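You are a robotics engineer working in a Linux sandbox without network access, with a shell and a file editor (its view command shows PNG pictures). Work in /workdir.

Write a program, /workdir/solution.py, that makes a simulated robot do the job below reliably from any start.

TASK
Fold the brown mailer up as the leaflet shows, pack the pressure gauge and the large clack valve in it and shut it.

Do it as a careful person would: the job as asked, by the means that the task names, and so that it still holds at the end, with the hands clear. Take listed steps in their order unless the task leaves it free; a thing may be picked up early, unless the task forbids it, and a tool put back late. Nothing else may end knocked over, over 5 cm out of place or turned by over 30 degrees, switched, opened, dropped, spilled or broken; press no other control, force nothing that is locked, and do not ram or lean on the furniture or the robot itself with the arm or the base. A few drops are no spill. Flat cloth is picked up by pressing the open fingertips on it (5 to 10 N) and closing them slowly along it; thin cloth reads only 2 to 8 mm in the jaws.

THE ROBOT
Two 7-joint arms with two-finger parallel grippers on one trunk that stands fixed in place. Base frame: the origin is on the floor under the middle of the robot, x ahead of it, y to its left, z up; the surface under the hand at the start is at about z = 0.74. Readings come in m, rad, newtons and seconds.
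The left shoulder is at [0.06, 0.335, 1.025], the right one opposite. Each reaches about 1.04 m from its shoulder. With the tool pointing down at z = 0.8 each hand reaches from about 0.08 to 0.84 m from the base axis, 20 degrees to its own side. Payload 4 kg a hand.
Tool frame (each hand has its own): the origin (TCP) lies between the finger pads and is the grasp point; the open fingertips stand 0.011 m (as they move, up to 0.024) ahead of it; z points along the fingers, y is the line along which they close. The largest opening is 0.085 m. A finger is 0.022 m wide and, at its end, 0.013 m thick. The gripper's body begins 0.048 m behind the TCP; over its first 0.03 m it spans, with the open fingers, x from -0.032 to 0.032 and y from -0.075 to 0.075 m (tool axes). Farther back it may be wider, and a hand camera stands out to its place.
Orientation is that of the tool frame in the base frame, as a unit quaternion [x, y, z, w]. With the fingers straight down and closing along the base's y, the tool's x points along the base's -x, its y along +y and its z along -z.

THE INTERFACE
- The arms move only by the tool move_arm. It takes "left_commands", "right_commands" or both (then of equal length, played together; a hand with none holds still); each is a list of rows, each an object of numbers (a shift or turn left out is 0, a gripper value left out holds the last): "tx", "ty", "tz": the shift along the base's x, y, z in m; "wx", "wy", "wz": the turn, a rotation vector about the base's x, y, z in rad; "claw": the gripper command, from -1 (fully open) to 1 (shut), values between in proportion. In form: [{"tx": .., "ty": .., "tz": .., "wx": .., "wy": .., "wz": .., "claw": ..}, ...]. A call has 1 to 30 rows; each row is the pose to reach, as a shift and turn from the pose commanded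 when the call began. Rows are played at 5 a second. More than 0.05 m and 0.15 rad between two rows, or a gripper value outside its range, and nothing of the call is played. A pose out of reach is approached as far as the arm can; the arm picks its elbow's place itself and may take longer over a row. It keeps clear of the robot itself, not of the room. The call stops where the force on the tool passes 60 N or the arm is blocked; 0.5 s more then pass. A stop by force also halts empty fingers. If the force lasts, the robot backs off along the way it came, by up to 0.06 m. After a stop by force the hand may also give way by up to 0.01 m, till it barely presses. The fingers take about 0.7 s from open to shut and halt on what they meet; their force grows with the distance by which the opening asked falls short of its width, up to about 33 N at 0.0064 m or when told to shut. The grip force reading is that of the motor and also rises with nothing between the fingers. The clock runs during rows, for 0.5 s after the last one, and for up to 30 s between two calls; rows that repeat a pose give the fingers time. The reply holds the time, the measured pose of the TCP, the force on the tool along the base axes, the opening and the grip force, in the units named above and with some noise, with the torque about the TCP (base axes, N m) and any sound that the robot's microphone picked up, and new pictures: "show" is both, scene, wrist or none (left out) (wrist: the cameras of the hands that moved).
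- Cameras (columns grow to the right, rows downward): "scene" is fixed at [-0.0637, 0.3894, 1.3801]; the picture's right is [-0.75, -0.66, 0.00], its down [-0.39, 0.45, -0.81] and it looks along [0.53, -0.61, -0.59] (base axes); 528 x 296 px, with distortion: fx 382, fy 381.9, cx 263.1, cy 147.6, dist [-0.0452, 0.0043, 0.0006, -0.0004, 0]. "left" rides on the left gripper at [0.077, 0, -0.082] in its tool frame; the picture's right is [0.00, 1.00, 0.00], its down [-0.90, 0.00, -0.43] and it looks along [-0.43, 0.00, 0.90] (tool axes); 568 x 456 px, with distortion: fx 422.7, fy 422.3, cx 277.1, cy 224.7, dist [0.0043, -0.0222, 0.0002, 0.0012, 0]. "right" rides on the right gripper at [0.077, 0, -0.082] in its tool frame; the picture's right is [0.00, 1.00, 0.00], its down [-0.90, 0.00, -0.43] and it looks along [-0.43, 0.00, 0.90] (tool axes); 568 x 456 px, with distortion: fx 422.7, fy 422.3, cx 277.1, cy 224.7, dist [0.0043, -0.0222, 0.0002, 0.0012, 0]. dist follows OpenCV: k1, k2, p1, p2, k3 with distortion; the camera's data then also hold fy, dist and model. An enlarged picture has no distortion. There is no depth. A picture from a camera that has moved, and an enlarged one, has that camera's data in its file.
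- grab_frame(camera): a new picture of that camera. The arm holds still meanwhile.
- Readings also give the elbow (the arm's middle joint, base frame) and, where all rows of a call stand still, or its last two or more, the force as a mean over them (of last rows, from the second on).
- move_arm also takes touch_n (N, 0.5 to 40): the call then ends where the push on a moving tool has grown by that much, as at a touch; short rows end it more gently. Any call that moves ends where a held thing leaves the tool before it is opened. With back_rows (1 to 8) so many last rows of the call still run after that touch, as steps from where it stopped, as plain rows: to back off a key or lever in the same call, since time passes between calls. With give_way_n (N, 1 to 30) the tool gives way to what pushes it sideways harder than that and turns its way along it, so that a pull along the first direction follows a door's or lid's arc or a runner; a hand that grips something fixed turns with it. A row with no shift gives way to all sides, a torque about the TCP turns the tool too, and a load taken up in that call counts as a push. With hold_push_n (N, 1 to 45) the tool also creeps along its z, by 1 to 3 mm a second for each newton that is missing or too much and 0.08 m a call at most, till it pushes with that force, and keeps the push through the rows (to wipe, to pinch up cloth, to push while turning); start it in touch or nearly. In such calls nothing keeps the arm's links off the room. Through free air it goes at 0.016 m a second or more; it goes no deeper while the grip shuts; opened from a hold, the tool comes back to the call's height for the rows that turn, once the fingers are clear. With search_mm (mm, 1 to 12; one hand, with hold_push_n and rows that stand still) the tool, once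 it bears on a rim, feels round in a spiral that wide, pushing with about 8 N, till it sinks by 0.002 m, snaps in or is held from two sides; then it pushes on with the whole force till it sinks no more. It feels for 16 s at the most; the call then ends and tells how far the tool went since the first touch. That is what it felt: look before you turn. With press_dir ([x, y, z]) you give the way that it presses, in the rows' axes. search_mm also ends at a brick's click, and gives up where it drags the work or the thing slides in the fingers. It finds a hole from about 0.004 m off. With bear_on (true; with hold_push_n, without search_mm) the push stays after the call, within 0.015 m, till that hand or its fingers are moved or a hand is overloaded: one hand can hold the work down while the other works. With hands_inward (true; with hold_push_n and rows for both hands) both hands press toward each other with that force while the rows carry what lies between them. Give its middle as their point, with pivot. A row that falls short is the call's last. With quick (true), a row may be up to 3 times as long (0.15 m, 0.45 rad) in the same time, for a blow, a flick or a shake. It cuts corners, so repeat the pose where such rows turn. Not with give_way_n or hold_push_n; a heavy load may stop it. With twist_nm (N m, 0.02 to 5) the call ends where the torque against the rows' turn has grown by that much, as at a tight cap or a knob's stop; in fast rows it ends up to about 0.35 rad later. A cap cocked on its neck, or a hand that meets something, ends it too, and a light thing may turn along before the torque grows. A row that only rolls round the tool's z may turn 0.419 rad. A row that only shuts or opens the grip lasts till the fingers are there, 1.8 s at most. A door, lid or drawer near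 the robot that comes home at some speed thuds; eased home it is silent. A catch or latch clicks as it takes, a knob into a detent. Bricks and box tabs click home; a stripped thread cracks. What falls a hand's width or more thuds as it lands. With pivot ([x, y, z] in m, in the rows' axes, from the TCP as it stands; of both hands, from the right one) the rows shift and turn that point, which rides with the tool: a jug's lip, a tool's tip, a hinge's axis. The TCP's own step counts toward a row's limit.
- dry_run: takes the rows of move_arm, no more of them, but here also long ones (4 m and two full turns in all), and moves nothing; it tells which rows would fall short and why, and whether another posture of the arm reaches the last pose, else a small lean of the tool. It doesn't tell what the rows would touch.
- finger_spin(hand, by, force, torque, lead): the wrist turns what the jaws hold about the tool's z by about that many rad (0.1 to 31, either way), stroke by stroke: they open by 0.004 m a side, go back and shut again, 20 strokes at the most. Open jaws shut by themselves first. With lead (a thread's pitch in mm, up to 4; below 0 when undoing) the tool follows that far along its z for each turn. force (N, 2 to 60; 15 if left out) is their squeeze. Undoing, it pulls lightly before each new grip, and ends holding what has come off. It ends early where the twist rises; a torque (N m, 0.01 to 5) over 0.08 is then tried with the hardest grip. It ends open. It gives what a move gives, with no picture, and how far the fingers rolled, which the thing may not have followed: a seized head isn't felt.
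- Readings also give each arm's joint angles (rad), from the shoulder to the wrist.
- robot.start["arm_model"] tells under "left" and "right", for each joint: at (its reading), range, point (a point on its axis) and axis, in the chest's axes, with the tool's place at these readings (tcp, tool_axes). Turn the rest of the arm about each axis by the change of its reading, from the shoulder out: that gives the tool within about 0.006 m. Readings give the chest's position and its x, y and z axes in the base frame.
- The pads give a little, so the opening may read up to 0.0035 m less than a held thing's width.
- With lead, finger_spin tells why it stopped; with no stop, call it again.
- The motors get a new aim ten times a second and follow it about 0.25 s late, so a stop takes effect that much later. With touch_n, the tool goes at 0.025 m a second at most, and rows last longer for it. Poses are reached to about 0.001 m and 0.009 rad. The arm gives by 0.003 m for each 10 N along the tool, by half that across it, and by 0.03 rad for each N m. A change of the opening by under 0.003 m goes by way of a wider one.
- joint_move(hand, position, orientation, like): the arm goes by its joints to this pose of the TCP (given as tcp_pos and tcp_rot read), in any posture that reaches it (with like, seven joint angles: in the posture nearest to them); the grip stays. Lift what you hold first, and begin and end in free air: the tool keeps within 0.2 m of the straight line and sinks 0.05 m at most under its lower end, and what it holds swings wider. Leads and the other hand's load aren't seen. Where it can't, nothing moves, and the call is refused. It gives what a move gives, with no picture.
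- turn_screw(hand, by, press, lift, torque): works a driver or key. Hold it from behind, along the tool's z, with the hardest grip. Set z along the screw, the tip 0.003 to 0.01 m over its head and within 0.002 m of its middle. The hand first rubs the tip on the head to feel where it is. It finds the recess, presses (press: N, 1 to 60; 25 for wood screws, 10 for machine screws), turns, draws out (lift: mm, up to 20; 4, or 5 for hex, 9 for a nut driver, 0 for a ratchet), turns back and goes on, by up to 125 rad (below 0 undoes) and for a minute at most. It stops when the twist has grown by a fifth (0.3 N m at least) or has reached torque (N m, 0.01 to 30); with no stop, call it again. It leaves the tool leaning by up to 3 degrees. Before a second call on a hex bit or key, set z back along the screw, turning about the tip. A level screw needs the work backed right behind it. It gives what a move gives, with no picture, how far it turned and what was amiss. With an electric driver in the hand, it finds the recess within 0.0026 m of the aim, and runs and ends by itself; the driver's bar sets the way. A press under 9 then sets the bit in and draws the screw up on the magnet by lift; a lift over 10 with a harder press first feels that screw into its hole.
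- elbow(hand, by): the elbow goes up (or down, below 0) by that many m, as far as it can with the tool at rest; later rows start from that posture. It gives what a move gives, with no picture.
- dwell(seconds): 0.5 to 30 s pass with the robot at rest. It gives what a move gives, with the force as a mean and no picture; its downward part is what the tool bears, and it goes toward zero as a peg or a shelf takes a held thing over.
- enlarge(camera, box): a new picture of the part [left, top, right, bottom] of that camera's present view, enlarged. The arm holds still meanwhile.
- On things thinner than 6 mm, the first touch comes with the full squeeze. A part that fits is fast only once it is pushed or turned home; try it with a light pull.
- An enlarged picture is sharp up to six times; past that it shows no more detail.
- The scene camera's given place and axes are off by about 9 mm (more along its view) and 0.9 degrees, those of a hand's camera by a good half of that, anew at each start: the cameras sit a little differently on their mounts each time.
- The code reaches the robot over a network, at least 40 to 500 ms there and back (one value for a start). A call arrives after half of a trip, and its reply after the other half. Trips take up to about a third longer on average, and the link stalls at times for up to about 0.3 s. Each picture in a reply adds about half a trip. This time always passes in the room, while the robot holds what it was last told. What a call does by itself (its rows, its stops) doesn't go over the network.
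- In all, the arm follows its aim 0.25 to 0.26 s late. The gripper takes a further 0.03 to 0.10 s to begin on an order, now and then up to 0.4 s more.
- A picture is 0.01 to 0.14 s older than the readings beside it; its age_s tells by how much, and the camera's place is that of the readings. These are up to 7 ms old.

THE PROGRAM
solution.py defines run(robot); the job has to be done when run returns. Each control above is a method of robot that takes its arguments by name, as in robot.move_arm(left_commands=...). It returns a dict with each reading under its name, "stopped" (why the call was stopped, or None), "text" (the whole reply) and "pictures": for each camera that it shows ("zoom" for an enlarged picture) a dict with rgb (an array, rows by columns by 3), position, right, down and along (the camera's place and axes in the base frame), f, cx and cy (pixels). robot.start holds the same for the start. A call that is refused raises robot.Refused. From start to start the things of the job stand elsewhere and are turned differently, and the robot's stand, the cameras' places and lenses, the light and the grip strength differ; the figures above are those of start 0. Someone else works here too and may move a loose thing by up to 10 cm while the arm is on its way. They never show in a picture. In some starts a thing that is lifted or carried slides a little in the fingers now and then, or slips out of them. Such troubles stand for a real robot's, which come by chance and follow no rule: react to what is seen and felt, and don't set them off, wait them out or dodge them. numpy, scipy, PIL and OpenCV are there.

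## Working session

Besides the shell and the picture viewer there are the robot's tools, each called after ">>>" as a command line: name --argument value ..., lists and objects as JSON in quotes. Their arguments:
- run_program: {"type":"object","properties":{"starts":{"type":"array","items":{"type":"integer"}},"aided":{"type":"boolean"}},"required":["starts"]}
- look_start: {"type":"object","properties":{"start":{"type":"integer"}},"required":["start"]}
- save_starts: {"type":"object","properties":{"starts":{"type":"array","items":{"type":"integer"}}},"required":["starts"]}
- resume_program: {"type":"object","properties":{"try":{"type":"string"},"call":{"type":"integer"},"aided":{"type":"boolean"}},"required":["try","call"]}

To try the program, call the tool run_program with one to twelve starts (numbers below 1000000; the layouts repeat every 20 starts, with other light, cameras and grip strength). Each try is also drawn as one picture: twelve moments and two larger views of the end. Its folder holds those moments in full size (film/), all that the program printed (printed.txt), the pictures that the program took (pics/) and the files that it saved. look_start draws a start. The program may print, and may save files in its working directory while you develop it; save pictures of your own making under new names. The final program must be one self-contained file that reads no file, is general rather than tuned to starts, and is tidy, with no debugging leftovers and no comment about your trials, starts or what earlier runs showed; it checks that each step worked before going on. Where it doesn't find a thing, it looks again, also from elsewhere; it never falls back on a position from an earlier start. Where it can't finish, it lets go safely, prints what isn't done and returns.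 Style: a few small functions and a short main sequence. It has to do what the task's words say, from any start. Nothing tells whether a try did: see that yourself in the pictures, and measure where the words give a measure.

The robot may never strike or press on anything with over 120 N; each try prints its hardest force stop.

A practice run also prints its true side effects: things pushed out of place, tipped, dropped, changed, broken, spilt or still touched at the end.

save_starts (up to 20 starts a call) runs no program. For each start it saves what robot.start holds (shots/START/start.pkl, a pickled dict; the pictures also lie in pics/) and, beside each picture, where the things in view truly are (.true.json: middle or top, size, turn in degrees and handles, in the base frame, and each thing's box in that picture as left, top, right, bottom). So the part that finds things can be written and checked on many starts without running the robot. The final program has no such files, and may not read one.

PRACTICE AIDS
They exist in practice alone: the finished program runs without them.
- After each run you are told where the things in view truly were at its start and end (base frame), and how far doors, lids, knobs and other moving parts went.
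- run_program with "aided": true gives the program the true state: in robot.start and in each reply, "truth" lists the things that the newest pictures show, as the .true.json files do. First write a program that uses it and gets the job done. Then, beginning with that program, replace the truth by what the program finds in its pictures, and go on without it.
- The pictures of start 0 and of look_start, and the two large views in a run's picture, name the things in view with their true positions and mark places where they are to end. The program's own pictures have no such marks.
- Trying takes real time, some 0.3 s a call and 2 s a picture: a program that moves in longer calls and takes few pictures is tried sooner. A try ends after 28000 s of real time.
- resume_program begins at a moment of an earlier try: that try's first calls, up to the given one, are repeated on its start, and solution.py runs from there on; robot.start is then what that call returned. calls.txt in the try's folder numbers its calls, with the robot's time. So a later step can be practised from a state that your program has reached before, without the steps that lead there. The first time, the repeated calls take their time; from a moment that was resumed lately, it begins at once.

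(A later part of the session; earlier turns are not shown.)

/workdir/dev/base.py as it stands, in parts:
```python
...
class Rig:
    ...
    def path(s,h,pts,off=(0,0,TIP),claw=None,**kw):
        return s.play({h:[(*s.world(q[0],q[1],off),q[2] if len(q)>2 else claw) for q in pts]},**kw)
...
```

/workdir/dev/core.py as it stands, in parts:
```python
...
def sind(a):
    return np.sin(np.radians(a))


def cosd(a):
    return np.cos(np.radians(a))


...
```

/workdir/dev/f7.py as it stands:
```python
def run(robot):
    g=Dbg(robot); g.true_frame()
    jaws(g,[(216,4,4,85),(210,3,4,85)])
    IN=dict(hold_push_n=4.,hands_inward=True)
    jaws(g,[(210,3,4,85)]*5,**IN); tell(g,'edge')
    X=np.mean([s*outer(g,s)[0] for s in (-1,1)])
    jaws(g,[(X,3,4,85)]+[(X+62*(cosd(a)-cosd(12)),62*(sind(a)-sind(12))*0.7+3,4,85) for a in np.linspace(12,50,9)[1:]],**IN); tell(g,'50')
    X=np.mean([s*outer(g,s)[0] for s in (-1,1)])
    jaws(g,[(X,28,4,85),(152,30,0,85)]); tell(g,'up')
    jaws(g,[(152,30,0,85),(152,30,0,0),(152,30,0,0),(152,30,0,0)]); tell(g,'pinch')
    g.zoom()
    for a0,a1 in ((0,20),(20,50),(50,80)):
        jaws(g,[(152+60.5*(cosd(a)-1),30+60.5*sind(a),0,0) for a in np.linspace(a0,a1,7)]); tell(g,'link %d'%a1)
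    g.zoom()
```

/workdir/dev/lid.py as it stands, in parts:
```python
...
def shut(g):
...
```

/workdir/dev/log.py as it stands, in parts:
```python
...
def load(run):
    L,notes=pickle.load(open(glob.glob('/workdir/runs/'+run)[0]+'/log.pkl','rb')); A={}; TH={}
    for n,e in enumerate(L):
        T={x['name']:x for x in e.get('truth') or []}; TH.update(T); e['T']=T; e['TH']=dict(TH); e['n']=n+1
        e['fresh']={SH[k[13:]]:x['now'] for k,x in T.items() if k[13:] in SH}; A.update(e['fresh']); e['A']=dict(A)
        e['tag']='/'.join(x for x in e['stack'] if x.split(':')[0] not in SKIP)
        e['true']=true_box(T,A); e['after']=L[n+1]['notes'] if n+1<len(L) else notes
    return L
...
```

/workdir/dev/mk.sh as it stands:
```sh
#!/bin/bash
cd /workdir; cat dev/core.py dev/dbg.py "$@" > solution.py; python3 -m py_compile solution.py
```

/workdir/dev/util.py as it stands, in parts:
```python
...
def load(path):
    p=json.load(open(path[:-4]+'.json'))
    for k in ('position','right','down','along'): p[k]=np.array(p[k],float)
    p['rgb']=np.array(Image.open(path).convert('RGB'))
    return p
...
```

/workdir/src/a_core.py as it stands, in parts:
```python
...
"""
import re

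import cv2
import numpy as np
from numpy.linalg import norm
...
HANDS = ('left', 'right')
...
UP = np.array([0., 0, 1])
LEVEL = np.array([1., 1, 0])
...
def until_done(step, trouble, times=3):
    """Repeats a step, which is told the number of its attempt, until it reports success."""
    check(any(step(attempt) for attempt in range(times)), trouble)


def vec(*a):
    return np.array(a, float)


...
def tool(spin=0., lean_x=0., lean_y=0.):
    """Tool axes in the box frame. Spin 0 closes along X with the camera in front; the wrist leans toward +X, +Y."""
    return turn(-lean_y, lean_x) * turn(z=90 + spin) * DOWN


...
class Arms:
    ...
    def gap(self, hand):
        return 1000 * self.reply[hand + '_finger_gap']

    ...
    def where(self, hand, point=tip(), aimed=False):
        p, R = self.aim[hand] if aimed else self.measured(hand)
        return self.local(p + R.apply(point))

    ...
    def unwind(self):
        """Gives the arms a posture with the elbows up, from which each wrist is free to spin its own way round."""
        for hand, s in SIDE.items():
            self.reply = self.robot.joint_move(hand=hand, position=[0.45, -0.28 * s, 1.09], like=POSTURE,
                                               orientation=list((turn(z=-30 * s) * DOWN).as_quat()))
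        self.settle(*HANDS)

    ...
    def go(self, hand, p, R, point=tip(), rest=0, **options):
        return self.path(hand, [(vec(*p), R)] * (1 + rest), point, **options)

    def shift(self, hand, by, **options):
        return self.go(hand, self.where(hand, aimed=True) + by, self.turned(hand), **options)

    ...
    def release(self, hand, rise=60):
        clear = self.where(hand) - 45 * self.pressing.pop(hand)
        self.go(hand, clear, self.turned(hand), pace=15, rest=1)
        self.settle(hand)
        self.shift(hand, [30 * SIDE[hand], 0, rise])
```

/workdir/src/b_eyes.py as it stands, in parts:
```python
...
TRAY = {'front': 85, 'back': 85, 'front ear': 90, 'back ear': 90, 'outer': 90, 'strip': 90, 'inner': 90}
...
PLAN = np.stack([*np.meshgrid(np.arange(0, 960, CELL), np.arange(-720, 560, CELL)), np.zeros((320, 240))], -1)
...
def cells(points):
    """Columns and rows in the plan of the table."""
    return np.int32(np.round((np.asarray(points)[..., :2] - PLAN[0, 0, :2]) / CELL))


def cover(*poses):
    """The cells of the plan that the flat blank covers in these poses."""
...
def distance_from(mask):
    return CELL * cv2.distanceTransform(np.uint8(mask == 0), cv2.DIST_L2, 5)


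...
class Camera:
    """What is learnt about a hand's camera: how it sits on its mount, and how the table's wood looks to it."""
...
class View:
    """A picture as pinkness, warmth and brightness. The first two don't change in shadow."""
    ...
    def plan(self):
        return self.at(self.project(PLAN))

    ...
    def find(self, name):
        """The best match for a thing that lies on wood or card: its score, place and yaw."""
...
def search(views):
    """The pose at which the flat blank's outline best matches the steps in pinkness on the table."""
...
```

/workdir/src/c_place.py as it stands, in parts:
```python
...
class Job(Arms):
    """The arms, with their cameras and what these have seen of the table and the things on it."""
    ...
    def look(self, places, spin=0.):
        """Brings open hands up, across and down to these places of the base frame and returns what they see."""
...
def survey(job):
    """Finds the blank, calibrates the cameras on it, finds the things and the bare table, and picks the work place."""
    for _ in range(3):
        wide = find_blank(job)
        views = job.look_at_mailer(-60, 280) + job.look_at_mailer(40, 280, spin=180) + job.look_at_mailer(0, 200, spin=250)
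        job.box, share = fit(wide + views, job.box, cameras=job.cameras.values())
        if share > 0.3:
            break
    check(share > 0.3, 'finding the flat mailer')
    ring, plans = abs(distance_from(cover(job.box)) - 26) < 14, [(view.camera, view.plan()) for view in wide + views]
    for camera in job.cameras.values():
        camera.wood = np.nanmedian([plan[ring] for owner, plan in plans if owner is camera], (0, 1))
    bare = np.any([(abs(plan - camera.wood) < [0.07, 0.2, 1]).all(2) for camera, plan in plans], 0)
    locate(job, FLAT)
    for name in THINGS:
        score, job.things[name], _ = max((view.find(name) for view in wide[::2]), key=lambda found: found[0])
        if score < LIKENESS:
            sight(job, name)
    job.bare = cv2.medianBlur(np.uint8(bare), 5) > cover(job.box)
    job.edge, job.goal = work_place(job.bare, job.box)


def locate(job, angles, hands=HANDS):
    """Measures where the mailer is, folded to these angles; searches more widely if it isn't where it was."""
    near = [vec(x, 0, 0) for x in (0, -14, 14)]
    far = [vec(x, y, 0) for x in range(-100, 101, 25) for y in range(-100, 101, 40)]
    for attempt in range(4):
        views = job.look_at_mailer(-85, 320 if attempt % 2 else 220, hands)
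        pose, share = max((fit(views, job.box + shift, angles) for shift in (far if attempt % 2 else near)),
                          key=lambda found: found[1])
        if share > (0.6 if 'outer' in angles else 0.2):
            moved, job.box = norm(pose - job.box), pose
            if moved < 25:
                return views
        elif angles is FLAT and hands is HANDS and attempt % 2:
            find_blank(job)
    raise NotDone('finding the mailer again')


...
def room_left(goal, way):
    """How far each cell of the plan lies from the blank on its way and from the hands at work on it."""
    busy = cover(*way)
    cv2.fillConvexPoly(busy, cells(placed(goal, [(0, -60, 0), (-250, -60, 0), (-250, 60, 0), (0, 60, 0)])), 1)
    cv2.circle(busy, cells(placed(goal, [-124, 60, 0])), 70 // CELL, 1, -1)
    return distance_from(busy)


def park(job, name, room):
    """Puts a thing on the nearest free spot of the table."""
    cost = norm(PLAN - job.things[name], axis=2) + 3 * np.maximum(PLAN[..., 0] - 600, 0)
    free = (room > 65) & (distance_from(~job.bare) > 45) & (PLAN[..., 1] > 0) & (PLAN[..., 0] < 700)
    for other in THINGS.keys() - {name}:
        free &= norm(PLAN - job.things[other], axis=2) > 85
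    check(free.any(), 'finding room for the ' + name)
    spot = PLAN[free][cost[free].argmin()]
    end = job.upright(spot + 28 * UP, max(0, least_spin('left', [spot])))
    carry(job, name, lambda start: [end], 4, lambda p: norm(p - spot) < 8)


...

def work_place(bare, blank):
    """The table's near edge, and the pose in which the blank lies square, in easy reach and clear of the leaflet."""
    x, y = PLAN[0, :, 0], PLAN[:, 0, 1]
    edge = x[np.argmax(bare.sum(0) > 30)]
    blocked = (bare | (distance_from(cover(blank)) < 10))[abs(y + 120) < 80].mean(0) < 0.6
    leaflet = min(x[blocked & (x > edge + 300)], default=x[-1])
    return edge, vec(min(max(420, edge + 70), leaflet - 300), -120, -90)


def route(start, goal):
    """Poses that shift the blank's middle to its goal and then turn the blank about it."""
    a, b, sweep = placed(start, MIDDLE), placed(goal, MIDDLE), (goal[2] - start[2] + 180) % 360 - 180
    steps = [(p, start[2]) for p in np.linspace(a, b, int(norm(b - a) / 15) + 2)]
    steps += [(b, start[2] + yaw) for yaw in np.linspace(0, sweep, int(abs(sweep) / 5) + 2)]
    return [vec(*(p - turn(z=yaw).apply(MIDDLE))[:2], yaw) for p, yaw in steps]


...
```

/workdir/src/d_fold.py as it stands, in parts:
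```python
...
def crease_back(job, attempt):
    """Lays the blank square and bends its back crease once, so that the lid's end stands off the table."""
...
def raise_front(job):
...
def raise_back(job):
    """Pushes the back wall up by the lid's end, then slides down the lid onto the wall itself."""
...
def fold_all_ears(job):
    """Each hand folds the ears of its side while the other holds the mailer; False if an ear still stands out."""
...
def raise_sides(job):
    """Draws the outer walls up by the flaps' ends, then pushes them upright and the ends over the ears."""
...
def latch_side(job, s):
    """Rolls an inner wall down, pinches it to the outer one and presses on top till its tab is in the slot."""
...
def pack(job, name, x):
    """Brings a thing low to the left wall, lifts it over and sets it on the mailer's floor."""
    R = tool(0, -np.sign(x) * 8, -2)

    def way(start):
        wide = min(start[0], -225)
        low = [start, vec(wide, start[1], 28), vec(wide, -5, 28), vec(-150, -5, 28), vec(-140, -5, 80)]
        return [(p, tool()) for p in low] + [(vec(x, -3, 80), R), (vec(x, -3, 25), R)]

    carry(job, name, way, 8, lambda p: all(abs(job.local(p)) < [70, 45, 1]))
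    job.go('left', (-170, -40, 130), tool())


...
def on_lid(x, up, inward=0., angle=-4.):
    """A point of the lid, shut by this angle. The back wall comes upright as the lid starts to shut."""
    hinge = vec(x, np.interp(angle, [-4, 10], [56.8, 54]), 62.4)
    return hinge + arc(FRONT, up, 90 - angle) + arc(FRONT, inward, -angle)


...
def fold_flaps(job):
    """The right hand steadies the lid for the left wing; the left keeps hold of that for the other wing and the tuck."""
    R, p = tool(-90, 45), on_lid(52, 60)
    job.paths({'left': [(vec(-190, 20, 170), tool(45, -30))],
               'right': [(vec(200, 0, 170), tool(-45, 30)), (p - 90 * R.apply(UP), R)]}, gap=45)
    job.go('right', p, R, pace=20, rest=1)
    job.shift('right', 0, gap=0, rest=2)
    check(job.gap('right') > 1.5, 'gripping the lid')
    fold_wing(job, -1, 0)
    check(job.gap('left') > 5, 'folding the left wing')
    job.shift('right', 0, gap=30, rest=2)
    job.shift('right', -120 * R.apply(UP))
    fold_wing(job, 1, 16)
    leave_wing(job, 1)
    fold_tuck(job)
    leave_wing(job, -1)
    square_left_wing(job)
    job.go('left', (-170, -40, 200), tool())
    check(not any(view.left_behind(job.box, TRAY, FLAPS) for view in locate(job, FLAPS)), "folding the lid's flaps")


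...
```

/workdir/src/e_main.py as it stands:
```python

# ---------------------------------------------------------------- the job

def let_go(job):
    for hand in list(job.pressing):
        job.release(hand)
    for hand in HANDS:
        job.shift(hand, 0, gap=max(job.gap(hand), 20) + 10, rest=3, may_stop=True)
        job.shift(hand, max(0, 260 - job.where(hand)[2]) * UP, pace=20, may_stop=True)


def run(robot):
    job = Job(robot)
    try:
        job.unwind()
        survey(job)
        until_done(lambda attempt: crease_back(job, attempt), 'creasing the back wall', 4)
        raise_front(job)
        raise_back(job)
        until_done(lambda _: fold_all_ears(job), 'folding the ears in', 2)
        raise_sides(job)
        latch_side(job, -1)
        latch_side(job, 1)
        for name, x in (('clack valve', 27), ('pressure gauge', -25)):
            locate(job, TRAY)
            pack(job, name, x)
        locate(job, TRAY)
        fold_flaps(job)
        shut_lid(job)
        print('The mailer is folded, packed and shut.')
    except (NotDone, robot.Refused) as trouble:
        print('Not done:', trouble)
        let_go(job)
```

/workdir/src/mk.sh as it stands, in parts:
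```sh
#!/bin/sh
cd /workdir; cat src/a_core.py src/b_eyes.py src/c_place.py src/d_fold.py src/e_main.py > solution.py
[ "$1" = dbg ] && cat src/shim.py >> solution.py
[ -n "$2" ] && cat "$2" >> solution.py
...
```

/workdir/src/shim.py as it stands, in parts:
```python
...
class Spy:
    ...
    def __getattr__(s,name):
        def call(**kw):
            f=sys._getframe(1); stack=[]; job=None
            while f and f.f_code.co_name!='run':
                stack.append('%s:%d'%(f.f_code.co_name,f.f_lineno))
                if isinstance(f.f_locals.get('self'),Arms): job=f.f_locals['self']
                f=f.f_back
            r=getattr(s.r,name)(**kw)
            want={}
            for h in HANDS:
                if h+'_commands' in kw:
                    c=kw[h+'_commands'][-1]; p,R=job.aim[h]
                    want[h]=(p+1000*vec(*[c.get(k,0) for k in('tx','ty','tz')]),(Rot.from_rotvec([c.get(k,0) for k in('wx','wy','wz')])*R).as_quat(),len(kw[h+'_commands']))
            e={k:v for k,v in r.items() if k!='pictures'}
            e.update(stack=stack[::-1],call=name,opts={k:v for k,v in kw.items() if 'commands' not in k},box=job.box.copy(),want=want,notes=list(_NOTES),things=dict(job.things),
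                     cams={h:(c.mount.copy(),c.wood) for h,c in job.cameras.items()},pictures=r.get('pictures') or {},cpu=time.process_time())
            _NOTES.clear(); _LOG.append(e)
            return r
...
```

View /workdir/my/a.png

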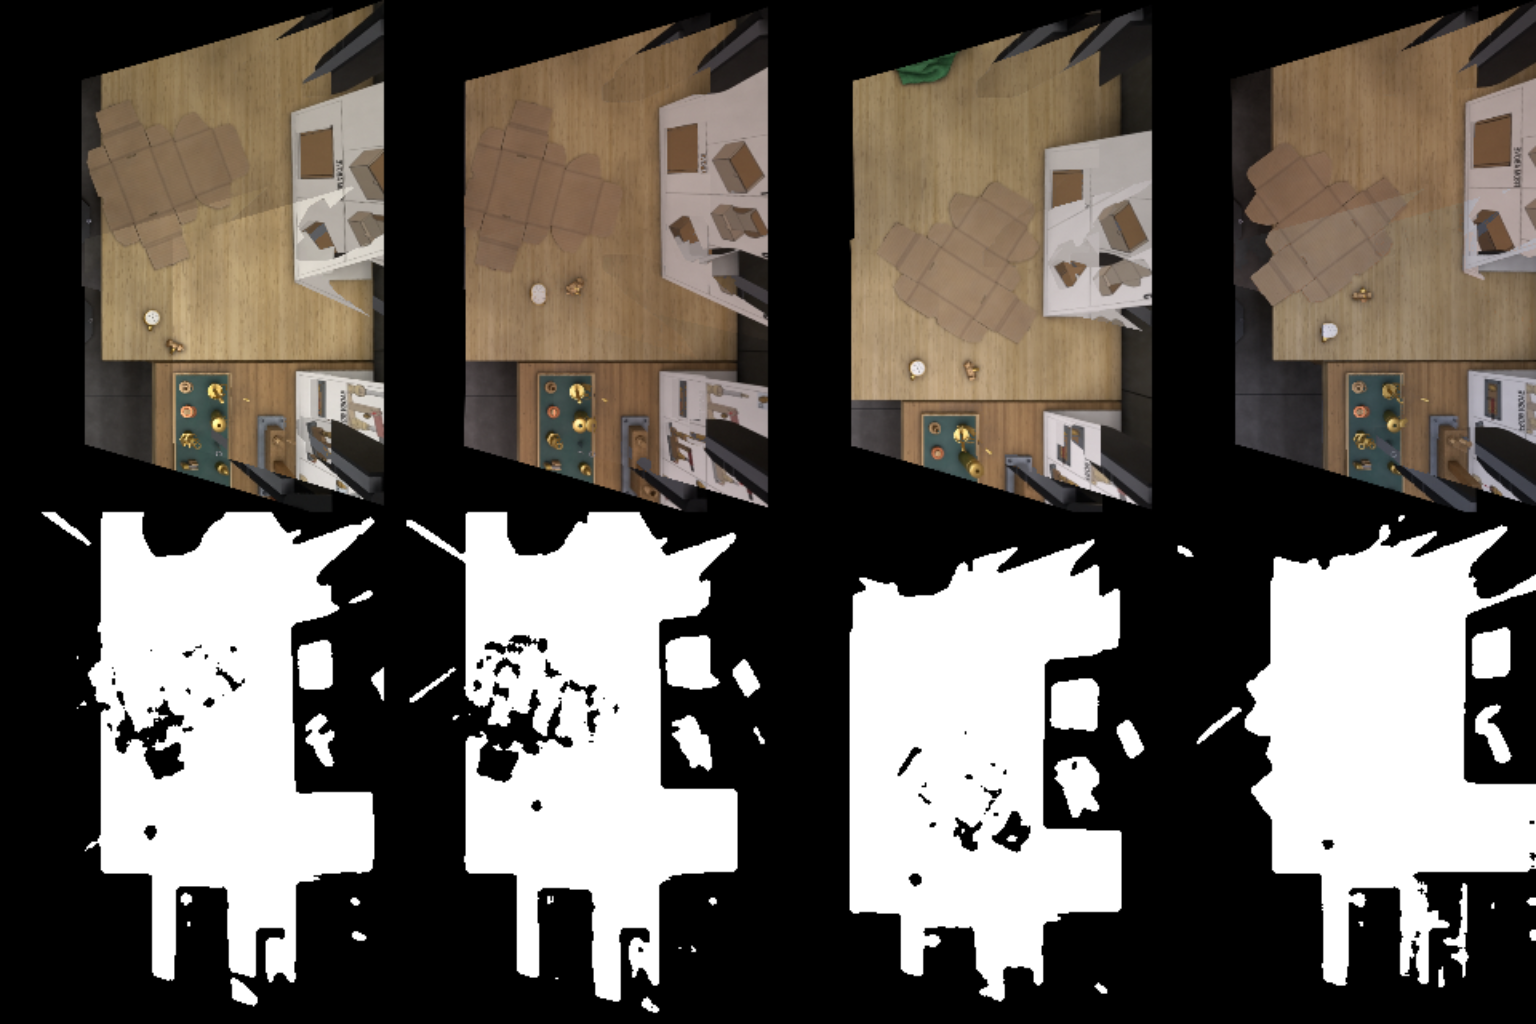

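```bash
cd /workdir; python3 - <<'EOF'
p='src/c_place.py'; s=open(p).read()
old=s[s.index("    job.bare = cv2.medianBlur"):s.index("def locate(")]
new='''    job.bare, job.edge, job.goal = work_place(cv2.medianBlur(np.uint8(bare), 5) > cover(job.box), job.box)


'''
s=s.replace(old,new)
old=s[s.index("def work_place("):s.index("def route(")]
new='''def work_place(bare, blank):
    """This table's bare part and near edge, and a pose for the blank: square, in easy reach and clear of the leaflet."""
    x, y = PLAN[0, :, 0], PLAN[:, 0, 1]
    edge, table = x[np.argmax(bare.sum(0) > 30)], bare | (distance_from(cover(blank)) < 10)
    left_end = y[table[:, abs(x - edge - 40) < 30].mean(1) > 0.5].max()
    leaflet = min(x[(table[abs(y + 120) < 80].mean(0) < 0.6) & (x > edge + 300)], default=x[-1])
    return bare & (y <= left_end)[:, None], edge, vec(min(max(420, edge + 70), leaflet - 300), -120, -90)


'''
s=s.replace(old,new)
s=s.replace("(distance_from(~job.bare) > 45)","(distance_from(~job.bare) > 38)")
open(p,'w').write(s)
EOF
cat > my/f8.py <<'EOF'
import json,glob,pickle
for f in 'a_core b_eyes c_place'.split(): exec(open('/workdir/src/%s.py'%f).read())
def truth(n):
    T={}
    for m in (n,n+20):
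        for c in ('scene','left','right'):
            j=json.load(open('/workdir/shots/%d/pics/000_%s.true.json'%(m,c)))
            for t in (j if isinstance(j,list) else j.get('things',j)): T[t['name']]=t
    return T
KNOWN={11:(577,395),14:(527,345),17:(527,245)}
rng=np.random.default_rng(0)
class J: pass
for n in range(20):
    T=truth(n); c=lambda k:1000*vec(*T[k]['centre'])*LEVEL
    bx,by=c('whistle bowl')[:2] if 'whistle bowl' in T else KNOWN.get(n,(477,295))
    out=[]
    for trial in range(12):
        box=vec(*c('brown mailer')[:2],T['brown mailer']['yaw']); things={'clack valve':c('large clack valve'),'pressure gauge':c('pressure gauge')}
        X,Y=PLAN[...,0],PLAN[...,1]
        bare=(X>bx-275)&(Y<by-63)&(Y>-600)&~((X>bx+200)&(Y<by-63-190)&(Y>by-63-610))&(X<bx+380)
        job=J(); job.things=things; job.bare,job.edge,job.goal=work_place(bare>cover(box),box)
        if trial: a=rng.uniform(0,360); box=box+[100*cosd(a),100*sind(a),0]
        way=route(box,job.goal); room=room_left(job.goal,way); r=''
        job.upright=lambda p,s:(p,s)
        def carry(job,name,way,*a): job.things[name]=way(0)[0][0]*LEVEL
        for name,p in things.items():
            if room[tuple(cells(p)[::-1])]<55:
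                try: park(job,name,room); r+=' %s%s'%(name[0],np.int32(things[name][:2])) if not trial else 'p'
                except NotDone: r+='X'
        out.append(r or '-')
    print(n,(int(bx),int(by)),job.goal[0],*out)
EOF
python3 my/f8.py
```

```text
0 (477, 345) 380.0  c[500 156] p[548  84] pp pp pp pp pp pp pp pp pp pp pp
1 (527, 395) 420.0 - - - - - - - - - - - -
2 (527, 245) 420.0  c[552 144] p[292  80] pp pp pp pp pp pp pp pp pp pp pp
3 (627, 295) 426.0  c[492 192] p p p p p p p p p p p
4 (477, 245) 380.0  c[252  68] p[504 140] pp pp pp pp pp pp pp pp pp pp pp
5 (527, 395) 420.0  c[352 192] p pp p pp p pp pp p p pp p
6 (477, 295) 380.0  p[520 112] p p p p p p p p p p p
7 (527, 295) 420.0  c[488 192] p p p p p p p p p p p
8 (477, 395) 380.0 - p - - - - - - - p - -
9 (577, 245) 420.0  c[596 144] p[668  96] pp pp pp pp pp pp pp pp pp pp pp
10 (577, 395) 420.0  p[340 192] p p p p p p p p p p p
11 (577, 395) 420.0 - - - - p p - p - p - -
12 (477, 295) 380.0  c[312 192] p[492 168] pp pp pp pp pp pp pp pp pp pp pp
13 (477, 245) 380.0  c[528 104] p[252 120] pp pp pp pp pp pp pp pp pp pp pp
14 (527, 345) 420.0  p[420 196] p p p p p p p p p p p
15 (477, 345) 380.0 - pp pp - - - pp - pp p - -
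16 (527, 445) 420.0 - - - - - - pp - - - p pp
17 (527, 345) 420.0  c[552 160] p p p p p p p p p p p
18 (527, 245) 420.0  c[596 144] p[296 140] pp pp pp pp pp pp pp pp pp pp pp
19 (527, 395) 420.0  c[532 168] p p p p p p p p p p p
```

```bash
cd /workdir; cat > dev/jumps.py <<'EOF'
import sys; sys.path.insert(0,'/workdir/dev')
from log import *
for run in sys.argv[1:]:
  for r in sorted(glob.glob('/workdir/runs/'+run+'/log.pkl')):
    r=r.split('/')[-2]; L=load(r); last={}
    for i,e in enumerate(L):
        P={k:1000*vec(*e['T'][k]['centre']) for k in('pressure gauge','large clack valve') if k in e['T']}
        if e['true'] is not None: P['box']=e['true']*LEVEL
        for k,p in P.items():
            if k in last and norm(p-last[k][0])>14:
                between=' '.join(x['tag'] for x in L[last[k][1]+1:i+1])
                if not re.search('slide' if k=='box' else 'pick|carry:56[0-9]|carry:55[89]',between) or k!='box' and 'carry' not in between:
                    print(r,k,last[k][1]+1,'->',i+1,e['tag'],np.round(last[k][0]),np.round(p))
            last[k]=(p,i)
EOF
python3 dev/jumps.py '064_*' '065_*' '067_*' | cut -c1-200 | head -40; python3 dev/log.py 067_start35 198-235 | cut -c1-150; cut -c1-150 runs/067_start24/calls.txt | head -5
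```

```text
064_start0 large clack valve 30 -> 31 set_out:636/park:572/carry:544 [481. 148. 772.] [495. 156. 773.]
064_start0 large clack valve 31 -> 32 set_out:636/park:572/carry:546 [495. 156. 773.] [495. 157. 750.]
064_start0 pressure gauge 47 -> 48 set_out:636/park:572/carry:544 [498.  63. 773.] [546.  84. 771.]
064_start0 pressure gauge 48 -> 49 set_out:636/park:572/carry:546 [546.  84. 771.] [546.  83. 749.]
064_start0 box 73 -> 74 crease_back:708/lift_edge:699 [ 395. -126.   -0.] [ 378. -126.   -0.]
064_start0 large clack valve 197 -> 198 pack:912/carry:544 [496. 154. 775.] [ 372. -163.  770.]
064_start0 large clack valve 198 -> 199 pack:912/carry:546 [ 372. -163.  770.] [ 371. -162.  754.]
064_start0 pressure gauge 212 -> 213 pack:912/carry:544 [546.  83. 772.] [ 364. -118.  768.]
064_start0 pressure gauge 213 -> 214 pack:912/carry:546 [ 364. -118.  768.] [ 364. -118.  753.]
064_start1 box 55 -> 56 crease_back:708/lift_edge:699 [ 443. -120.   -0.] [ 425. -119.   -0.]
064_start1 large clack valve 180 -> 181 pack:912/carry:544 [585. 237. 773.] [432. 245. 774.]
064_start1 large clack valve 181 -> 182 pack:912/carry:544 [432. 245. 774.] [ 419. -151.  772.]
064_start1 large clack valve 182 -> 183 pack:912/carry:546 [ 419. -151.  772.] [ 419. -150.  755.]
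064_start1 pressure gauge 206 -> 207 pack:912/carry:544 [365. 199. 772.] [418. 192. 771.]
064_start1 pressure gauge 207 -> 208 pack:912/carry:544 [418. 192. 771.] [ 431. -103.  769.]
064_start1 pressure gauge 208 -> 209 pack:912/carry:546 [ 431. -103.  769.] [ 431. -104.  754.]
064_start12 large clack valve 30 -> 31 set_out:636/park:572/carry:544 [314. 161. 772.] [275. 181. 774.]
064_start12 large clack valve 31 -> 32 set_out:636/park:572/carry:546 [275. 181. 774.] [275. 180. 750.]
064_start12 pressure gauge 47 -> 48 set_out:636/park:572/carry:544 [457. 137. 774.] [478. 190. 773.]
064_start12 pressure gauge 48 -> 49 set_out:636/park:572/carry:546 [478. 190. 773.] [478. 188. 749.]
064_start12 box 93 -> 94 crease_back:708/lift_edge:699 [ 399. -121.   -0.] [ 381. -121.   -0.]
064_start12 large clack valve 218 -> 219 pack:912/carry:544 [275. 180. 772.] [ 384. -152.  766.]
064_start12 pressure gauge 235 -> 236 pack:912/carry:544 [475. 189. 769.] [ 383. -104.  771.]
064_start12 pressure gauge 236 -> 237 pack:912/carry:546 [ 383. -104.  771.] [ 383. -105.  755.]
064_start17 large clack valve 31 -> 32 set_out:636/park:572/carry:544 [546. 110. 772.] [550. 161. 772.]
064_start17 large clack valve 32 -> 33 set_out:636/park:572/carry:546 [550. 161. 772.] [551. 161. 749.]
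064_start17 box 87 -> 88 crease_back:708/lift_edge:699 [ 444. -120.   -0.] [ 426. -119.   -0.]
064_start17 box 143 -> 144 fold_all_ears:802/fold_ears:782/fold_ear:776 [ 429. -116.   -0.] [ 479. -140.   -0.]
064_start17 box 146 -> 147 fold_all_ears:802/fold_ears:783/fold_ear:776 [ 487. -144.   -0.] [ 498. -156.   -0.]
064_start17 box 190 -> 191 latch_side:897 [ 505. -151.   -0.] [560. -44.  -0.]
064_start17 box 192 -> 193 let_go:1010 [564. -36.  -0.] [589.  31.  -0.]
064_start3 large clack valve 30 -> 31 set_out:636/park:572/carry:544 [425.  95. 773.] [473. 194. 774.]
064_start3 large clack valve 31 -> 32 set_out:636/park:572/carry:546 [473. 194. 774.] [472. 193. 749.]
064_start3 box 65 -> 66 crease_back:708/lift_edge:699 [ 447. -121.   -0.] [ 428. -120.   -0.]
064_start3 large clack valve 189 -> 190 pack:912/carry:544 [472. 195. 774.] [ 423. -153.  771.]
064_start3 large clack valve 190 -> 191 pack:912/carry:546 [ 423. -153.  771.] [ 423. -152.  755.]
064_start3 pressure gauge 204 -> 205 pack:912/carry:544 [709. 146. 772.] [447. 126. 774.]
064_start3 pressure gauge 205 -> 206 pack:912/carry:544 [447. 126. 774.] [ 437. -108.  771.]
064_start3 pressure gauge 206 -> 207 pack:912/carry:546 [ 437. -108.  771.] [ 438. -108.  754.]
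064_start9 large clack valve 30 -> 31 set_out:636/park:572/carry:544 [518.  15. 773.] [551. 160. 774.]
198 t596 pack:934/carry:557/sight:528/look:465 L -172,-45,219.0 g85.0 f0,1,0 | rt=91 lt=87 rfe=89 ro=90 lfe=89 ri=88 lo=90 li=92
199 t599 look:466 L -326,92,109.5 g85.0 f0,0,1 |
200 t600 look:467 L -326,92,109.9 g85.0 f-1,0,-1 | FIND clack 0.86 off 2,-88
201 t605 pick:544 L -329,112,31.4 g59.2 f0,1,0 |
202 t607 pick:545 L -329,112,7.7 g59.2 f0,1,1 |
203 t609 pick:546 L -329,112,3.9 g33.4 f1,0,0 |
204 t610 pick:548 L -330,111,28.6 g33.4 f0,0,0 |
205 t618 carry:562 L -141,-6,80.3 g33.4 f0,0,-1 |
206 t620 carry:562 L 25,-3,23.9 g33.4 f0,0,-1 |
207 t622 carry:564 L 26,-2,9.1 g33.4 f0,-1,0 |
208 t624 carry:566 L 26,-2,9.3 g40.4 f-1,1,0 | box3,0,0.0
209 t626 carry:567 L 26,-2,96.1 g40.6 f-1,0,0 | box3,0,0.1
210 t628 pack:935 L -170,-40,133.3 g40.6 f0,0,-1 | box3,0,0.0
211 t630 locate:511/look:465 L -171,-40,210.1 g40.6 f0,-1,0 R 168,-38,219.3 g84.9 f0,0,0 | box3,0,-0.0
212 t632 look:466 L -169,-44,219.8 g84.9 f0,0,0 R 172,-35,220.5 g84.9 f0,0,-1 | box3,0,-0.0
213 t633 look:467 L -169,-43,219.7 g84.9 f1,1,0 R 172,-35,220.5 g84.9 f-1,0,0 | box3,0,-0.0 FIT 0.98 err -0.4,-0.0,0.3 FIT 0.98 err -0.4,-0.0,0.3 FIT 
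214 t635 pack:934/carry:557/sight:528/look:465 L -172,-43,219.7 g84.9 f1,1,0 |
215 t638 look:466 L -322,-44,109.3 g84.9 f-1,0,0 |
216 t639 look:467 L -321,-44,109.8 g84.9 f1,0,-1 | FIND press 0.78 off 8,8
217 t645 pick:544 L -320,-24,33.0 g64.1 f0,1,-1 |
218 t647 pick:545 L -320,-24,9.7 g64.1 f0,1,0 |
219 t650 pick:546 L -319,-24,2.7 g0.1 f0,0,0 |
220 t652 pick:549 L -319,-24,10.1 g64.1 f1,0,0 |
221 t653 look:465 L -320,-24,104.5 g64.1 f-1,0,0 |
222 t658 look:466 L -319,-44,110.0 g85.1 f-1,0,-1 |
223 t660 look:467 L -319,-44,110.1 g85.1 f0,0,-1 | FIND press 0.79 off 8,10
224 t662 look:465 L -319,-44,110.1 g85.1 f0,0,0 |
225 t663 look:466 L -269,-44,110.6 g85.1 f0,-1,0 |
226 t664 look:467 L -269,-44,110.6 g85.1 f0,0,1 | FIND press 0.78 off 8,9
227 t670 pick:544 L -270,-25,31.9 g64.0 f1,0,0 |
228 t672 pick:545 L -269,-24,8.6 g64.0 f0,0,0 |
229 t674 pick:546 L -269,-24,4.2 g37.2 f0,0,0 |
230 t676 pick:548 L -269,-25,28.1 g37.2 f-1,0,0 |
231 t682 carry:562 L -93,-4,78.1 g37.2 f0,0,-1 |
232 t685 carry:562 L -24,-3,24.4 g37.2 f0,0,0 |
233 t686 carry:564 L -25,-3,9.1 g37.2 f-1,0,3 |
234 t688 carry:566 L -25,-3,9.7 g46.5 f0,0,1 | box-5,0,-0.1
1 2.4 s joint_move
2 17.1 s joint_move
3 18.0 s move_arm
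4 20.3 s move_arm
5 21.2 s move_arm
```

```bash
cd /workdir; cat > dev/jumps.py <<'EOF'
import sys; sys.path.insert(0,'/workdir/dev')
from log import *
for run in sys.argv[1:]:
  for r in sorted(glob.glob('/workdir/runs/'+run+'/log.pkl')):
    r=r.split('/')[-2]; L=load(r); last={}
    for i,e in enumerate(L):
        P={k:1000*vec(*e['T'][k]['centre']) for k in('pressure gauge','large clack valve') if k in e['T']}
        if e['true'] is not None and 'brown mailer' in e['T']: P['box']=1000*vec(*e['T']['brown mailer']['centre'])
        for k,p in P.items():
            if k in last and norm(p-last[k][0])>14:
                between=L[last[k][1]:i+1]
                held=any(.028<x['left_finger_gap']<.04 for x in between)
                if not (any('slide' in x['tag'] or 'lift_edge' in x['tag'] for x in between[1:]) if k=='box' else held and p[2]>752 or held and last[k][0][2]>752):
                    print(r,k,last[k][1]+1,'->',i+1,e['tag'],np.round(last[k][0]),np.round(p))
            last[k]=(p,i)
        if 'left the tool' in (e['stopped'] or '') and re.search('carry|pick',e['tag']): print(r,'SLIP',i+1,e['tag'])
EOF
python3 dev/jumps.py '06[1-7]_*' | cut -c1-200 | head -40
```

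```text
061_start0 box 101 -> 102 raise_front:722/release:193 [ 381. -123.  741.] [ 383. -123.  755.]
061_start10 box 79 -> 80 raise_front:722/release:193 [ 423. -122.  741.] [ 425. -121.  755.]
061_start10 SLIP 191 pack:886/carry:531
061_start3 box 85 -> 86 raise_front:722/release:193 [ 424. -121.  741.] [ 427. -121.  756.]
061_start9 box 163 -> 164 let_go:968/release:193 [ 423. -123.  741.] [ 425. -123.  755.]
062_start10 box 76 -> 77 raise_front:736/release:193 [ 427. -118.  741.] [ 429. -117.  756.]
062_start10 box 78 -> 79 raise_back:749/pin:669/hold_flap:662/hold:185 [ 429. -117.  756.] [ 428. -118.  742.]
062_start12 box 119 -> 120 raise_front:736/release:193 [ 380. -121.  741.] [ 382. -121.  755.]
062_start12 box 172 -> 173 raise_sides:859/pinch_flaps:849/jaws:828 [ 383. -117.  741.] [ 381. -131.  741.]
062_start17 box 78 -> 79 raise_front:725/pin:669/hold_floor:658/hold:186 [ 425. -119.  755.] [ 423. -119.  741.]
062_start17 box 97 -> 98 raise_front:736/release:193 [ 424. -120.  741.] [ 427. -119.  756.]
062_start3 box 84 -> 85 raise_front:736/release:193 [ 427. -121.  741.] [ 429. -121.  755.]
064_start0 box 97 -> 98 raise_front:740/release:197 [ 377. -126.  741.] [ 379. -126.  755.]
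064_start1 box 79 -> 80 raise_front:740/release:197 [ 425. -120.  741.] [ 427. -119.  756.]
064_start1 pressure gauge 192 -> 193 pack:912/carry:542/pick:526 [436. 228. 748.] [394. 210. 748.]
064_start1 pressure gauge 193 -> 194 pack:912/carry:542/pick:527 [394. 210. 748.] [366. 197. 748.]
064_start12 box 117 -> 118 raise_front:740/release:197 [ 381. -122.  741.] [ 382. -121.  755.]
064_start17 box 111 -> 112 raise_front:740/release:197 [ 426. -119.  741.] [ 428. -119.  756.]
064_start17 box 143 -> 144 fold_all_ears:802/fold_ears:782/fold_ear:776 [ 429. -116.  742.] [ 479. -140.  742.]
064_start17 box 146 -> 147 fold_all_ears:802/fold_ears:783/fold_ear:776 [ 487. -144.  742.] [ 498. -156.  743.]
064_start17 box 187 -> 188 latch_side:894/jaws:833 [ 504. -153.  741.] [ 506. -148.  772.]
064_start17 box 190 -> 191 latch_side:897 [ 505. -151.  765.] [560. -44. 797.]
064_start17 box 192 -> 193 let_go:1010 [564. -36. 792.] [589.  31. 741.]
064_start3 box 69 -> 70 raise_front:729/pin:673/hold_floor:662/hold:189 [ 428. -119.  757.] [ 425. -119.  742.]
064_start3 box 89 -> 90 raise_front:740/release:197 [ 427. -120.  741.] [ 429. -120.  758.]
064_start3 box 91 -> 92 raise_back:753/pin:673/hold_flap:666/hold:189 [ 429. -120.  758.] [ 428. -121.  744.]
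064_start9 box 127 -> 128 raise_front:740/release:197 [ 423. -118.  741.] [ 425. -118.  755.]
065_start25 box 99 -> 100 raise_front:749/release:202 [ 421. -118.  741.] [ 423. -118.  755.]
065_start25 pressure gauge 229 -> 230 pack:926/carry:552/pick:536 [401. 263. 748.] [443. 226. 748.]
065_start34 box 109 -> 110 raise_front:749/release:202 [ 424. -117.  741.] [ 426. -117.  755.]
065_start37 box 104 -> 105 raise_front:749/release:202 [ 424. -120.  741.] [ 426. -120.  755.]
067_start22 box 90 -> 91 raise_front:746/pin_floor:693/pin:684/hold:203 [ 422. -124.  755.] [ 420. -124.  741.]
067_start22 box 109 -> 110 raise_front:757/release:210 [ 422. -125.  741.] [ 425. -125.  756.]
067_start26 box 92 -> 93 raise_front:757/release:210 [ 382. -120.  741.] [ 384. -120.  756.]
067_start27 box 98 -> 99 raise_front:757/release:210 [ 425. -121.  741.] [ 427. -121.  755.]
067_start28 box 72 -> 73 raise_front:757/release:210 [ 382. -120.  741.] [ 384. -120.  755.]
067_start31 box 85 -> 86 raise_front:757/release:210 [ 424. -120.  741.] [ 426. -119.  755.]
067_start33 box 106 -> 107 raise_front:757/release:210 [ 390. -124.  741.] [ 392. -123.  756.]
067_start35 box 69 -> 70 raise_front:746/pin_floor:693/pin:684/hold:203 [ 388. -117.  755.] [ 386. -117.  741.]
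067_start35 box 88 -> 89 raise_front:757/release:210 [ 388. -118.  741.] [ 390. -117.  756.]
```

```bash
cd /workdir; python3 - <<'EOF'
p='src/c_place.py'; s=open(p).read()
s=s.replace("left_end = y[table[:, abs(x - edge - 40) < 30].mean(1) > 0.5].max()","left_end = max(y[table[:, abs(x - edge - 40) < 30].mean(1) > 0.5], default=y[-1])")
open(p,'w').write(s)

p='src/d_fold.py'; s=open(p).read()
s=s.replace("""    carry(job, name, way, 8,""","""    locate(job, TRAY)
    carry(job, name, way, 8,""")
s=s.replace("""    R, p = tool(-90, 45), on_lid(52, 60)
""","""    R, p = tool(-90, 45), on_lid(52, 60)
    locate(job, TRAY)
""")
open(p,'w').write(s)

open('src/e_main.py','w').write('''

# ---------------------------------------------------------------- the job

def fold_tray(job):
    job.unwind()
    survey(job)
    until_done(lambda attempt: crease_back(job, attempt), 'creasing the back wall', 4)
    raise_front(job)
    raise_back(job)
    until_done(lambda _: fold_all_ears(job), 'folding the ears in', 2)
    raise_sides(job)
    latch_side(job, -1)
    latch_side(job, 1)


def let_go(job, hand):
    """Ends a hold, sets down a thing that is in the jaws, opens them and lifts the hand clear."""
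    if hand in job.pressing:
        job.release(hand)
    if job.grip[hand] == 0 and job.gap(hand) > 25:
        job.shift(hand, (4 - job.where(hand)[2]) * UP, touch_n=4)
    job.shift(hand, 0, gap=max(job.gap(hand), 20) + 10, rest=3, may_stop=True)
    job.shift(hand, max(0, 260 - job.where(hand)[2]) * UP, pace=20, may_stop=True)


def run(robot):
    job = Job(robot)
    to_do = [('fold the mailer up', fold_tray),
             ('pack the pressure gauge', partial(pack, name='pressure gauge', x=26)),
             ('pack the clack valve', partial(pack, name='clack valve', x=-28)),
             ("fold the lid's flaps", fold_flaps),
             ('shut the mailer', shut_lid)]
    try:
        while to_do:
            to_do[0][1](job)
            to_do.pop(0)
        print('The mailer is folded, packed and shut.')
    except (NotDone, robot.Refused) as trouble:
        print(f'Trouble: {trouble}. Not done:', ', '.join(name for name, _ in to_do))
        for hand in reversed(HANDS):
            with suppress(NotDone, robot.Refused):
                let_go(job, hand)
''')
p='src/a_core.py'; s=open(p).read()
s=s.replace("import re\n","import re\nfrom contextlib import suppress\nfrom functools import partial\n")
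open(p,'w').write(s)

p='src/shim.py'; s=open(p).read()
s=s.replace("pictures=r.get('pictures') or {}","pictures={k:dict(v,rgb=cv2.imencode('.png',v['rgb'])[1]) for k,v in (r.get('pictures') or {}).items()}")
s=s.replace("while f and f.f_code.co_name!='run':","while f and f.f_code.co_name not in('run','fold_tray'):")
open(p,'w').write(s)
p='dev/log.py'; s=open(p).read()
s=s.replace("    for n,e in enumerate(L):\n","    for n,e in enumerate(L):\n        for v in e['pictures'].values():\n            if v['rgb'].ndim<3: v['rgb']=cv2.imdecode(v['rgb'],1)\n",1)
open(p,'w').write(s)
EOF
cat > /tmp/x.py <<'EOF'

_pack=pack
def pack(job,name,x):
    _pack(job,name,x)
    job.look({'left': job.things[name] + [-20,0,110]})[0].find(name)
    job.go('left', (-170, -40, 130), tool())
EOF
cp /tmp/x.py dev/x_inbox.py; sed -i 's/job.bare, job.edge/job.bare, job.edge/' src/c_place.py
cat >> my/f7.py <<'EOF'
EOF
python3 - <<'EOF'
import sys; sys.path.insert(0,'/workdir/dev')
from log import *
for f in 'b_eyes c_place'.split(): exec(open('/workdir/src/%s.py'%f).read())
for r in sorted(glob.glob('/workdir/runs/06[457]_*/log.pkl')):
    run=r.split('/')[-2]; L=load(run); cams={}
    if len(L)<30: continue
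    for h in HANDS:
        cams[h]=Camera(); cams[h].mount,cams[h].wood=[e['cams'][h] for e in L if e['cams'][h][1] is not None][0]
    es=[e for e in L if e['pictures'] and e['tag'].startswith('survey')]
    views=[View(p,cams[h]) for e in es[:5] for h,p in e['pictures'].items()]; box=L[es[5]['n']]['box']
    bare=np.any([(abs(v.plan()-v.camera.wood)<[0.07,0.2,1]).all(2) for v in views],0)
    b,edge,goal=work_place(cv2.medianBlur(np.uint8(bare), 5) > cover(box),box)
    print(run,edge,PLAN[b][:,1].max(),goal[0],[t['centre'][:2] for k,t in L[-1]['TH'].items() if k=='whistle bowl'])
EOF
src/mk.sh dbg dev/x_inbox.py
```

```text
064_start0 204.0 276.0 380.0 [[0.477, 0.345]]
064_start1 252.0 328.0 420.0 [[0.527, 0.395]]
064_start12 204.0 228.0 380.0 [[0.477, 0.295]]
064_start17 252.0 276.0 420.0 [[0.527, 0.345]]
064_start3 344.0 228.0 420.0 [[0.627, 0.295]]
064_start9 296.0 180.0 420.0 [[0.577, 0.245]]
065_start25 252.0 328.0 420.0 [[0.527, 0.395]]
065_start34 252.0 328.0 420.0 [[0.527, 0.395]]
065_start37 252.0 280.0 420.0 [[0.527, 0.345]]
067_start22 252.0 180.0 420.0 [[0.527, 0.245]]
067_start26 204.0 276.0 384.0 [[0.477, 0.345]]
067_start27 252.0 228.0 420.0 [[0.527, 0.295]]
067_start28 204.0 328.0 380.0 [[0.477, 0.395]]
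067_start31 300.0 328.0 420.0 [[0.577, 0.395]]
067_start33 204.0 180.0 392.0 [[0.477, 0.245]]
067_start35 204.0 276.0 388.0 [[0.477, 0.345]]
067_start36 252.0 376.0 420.0 [[0.527, 0.445]]
067_start39 252.0 328.0 420.0 [[0.527, 0.395]]
1123 solution.py
```

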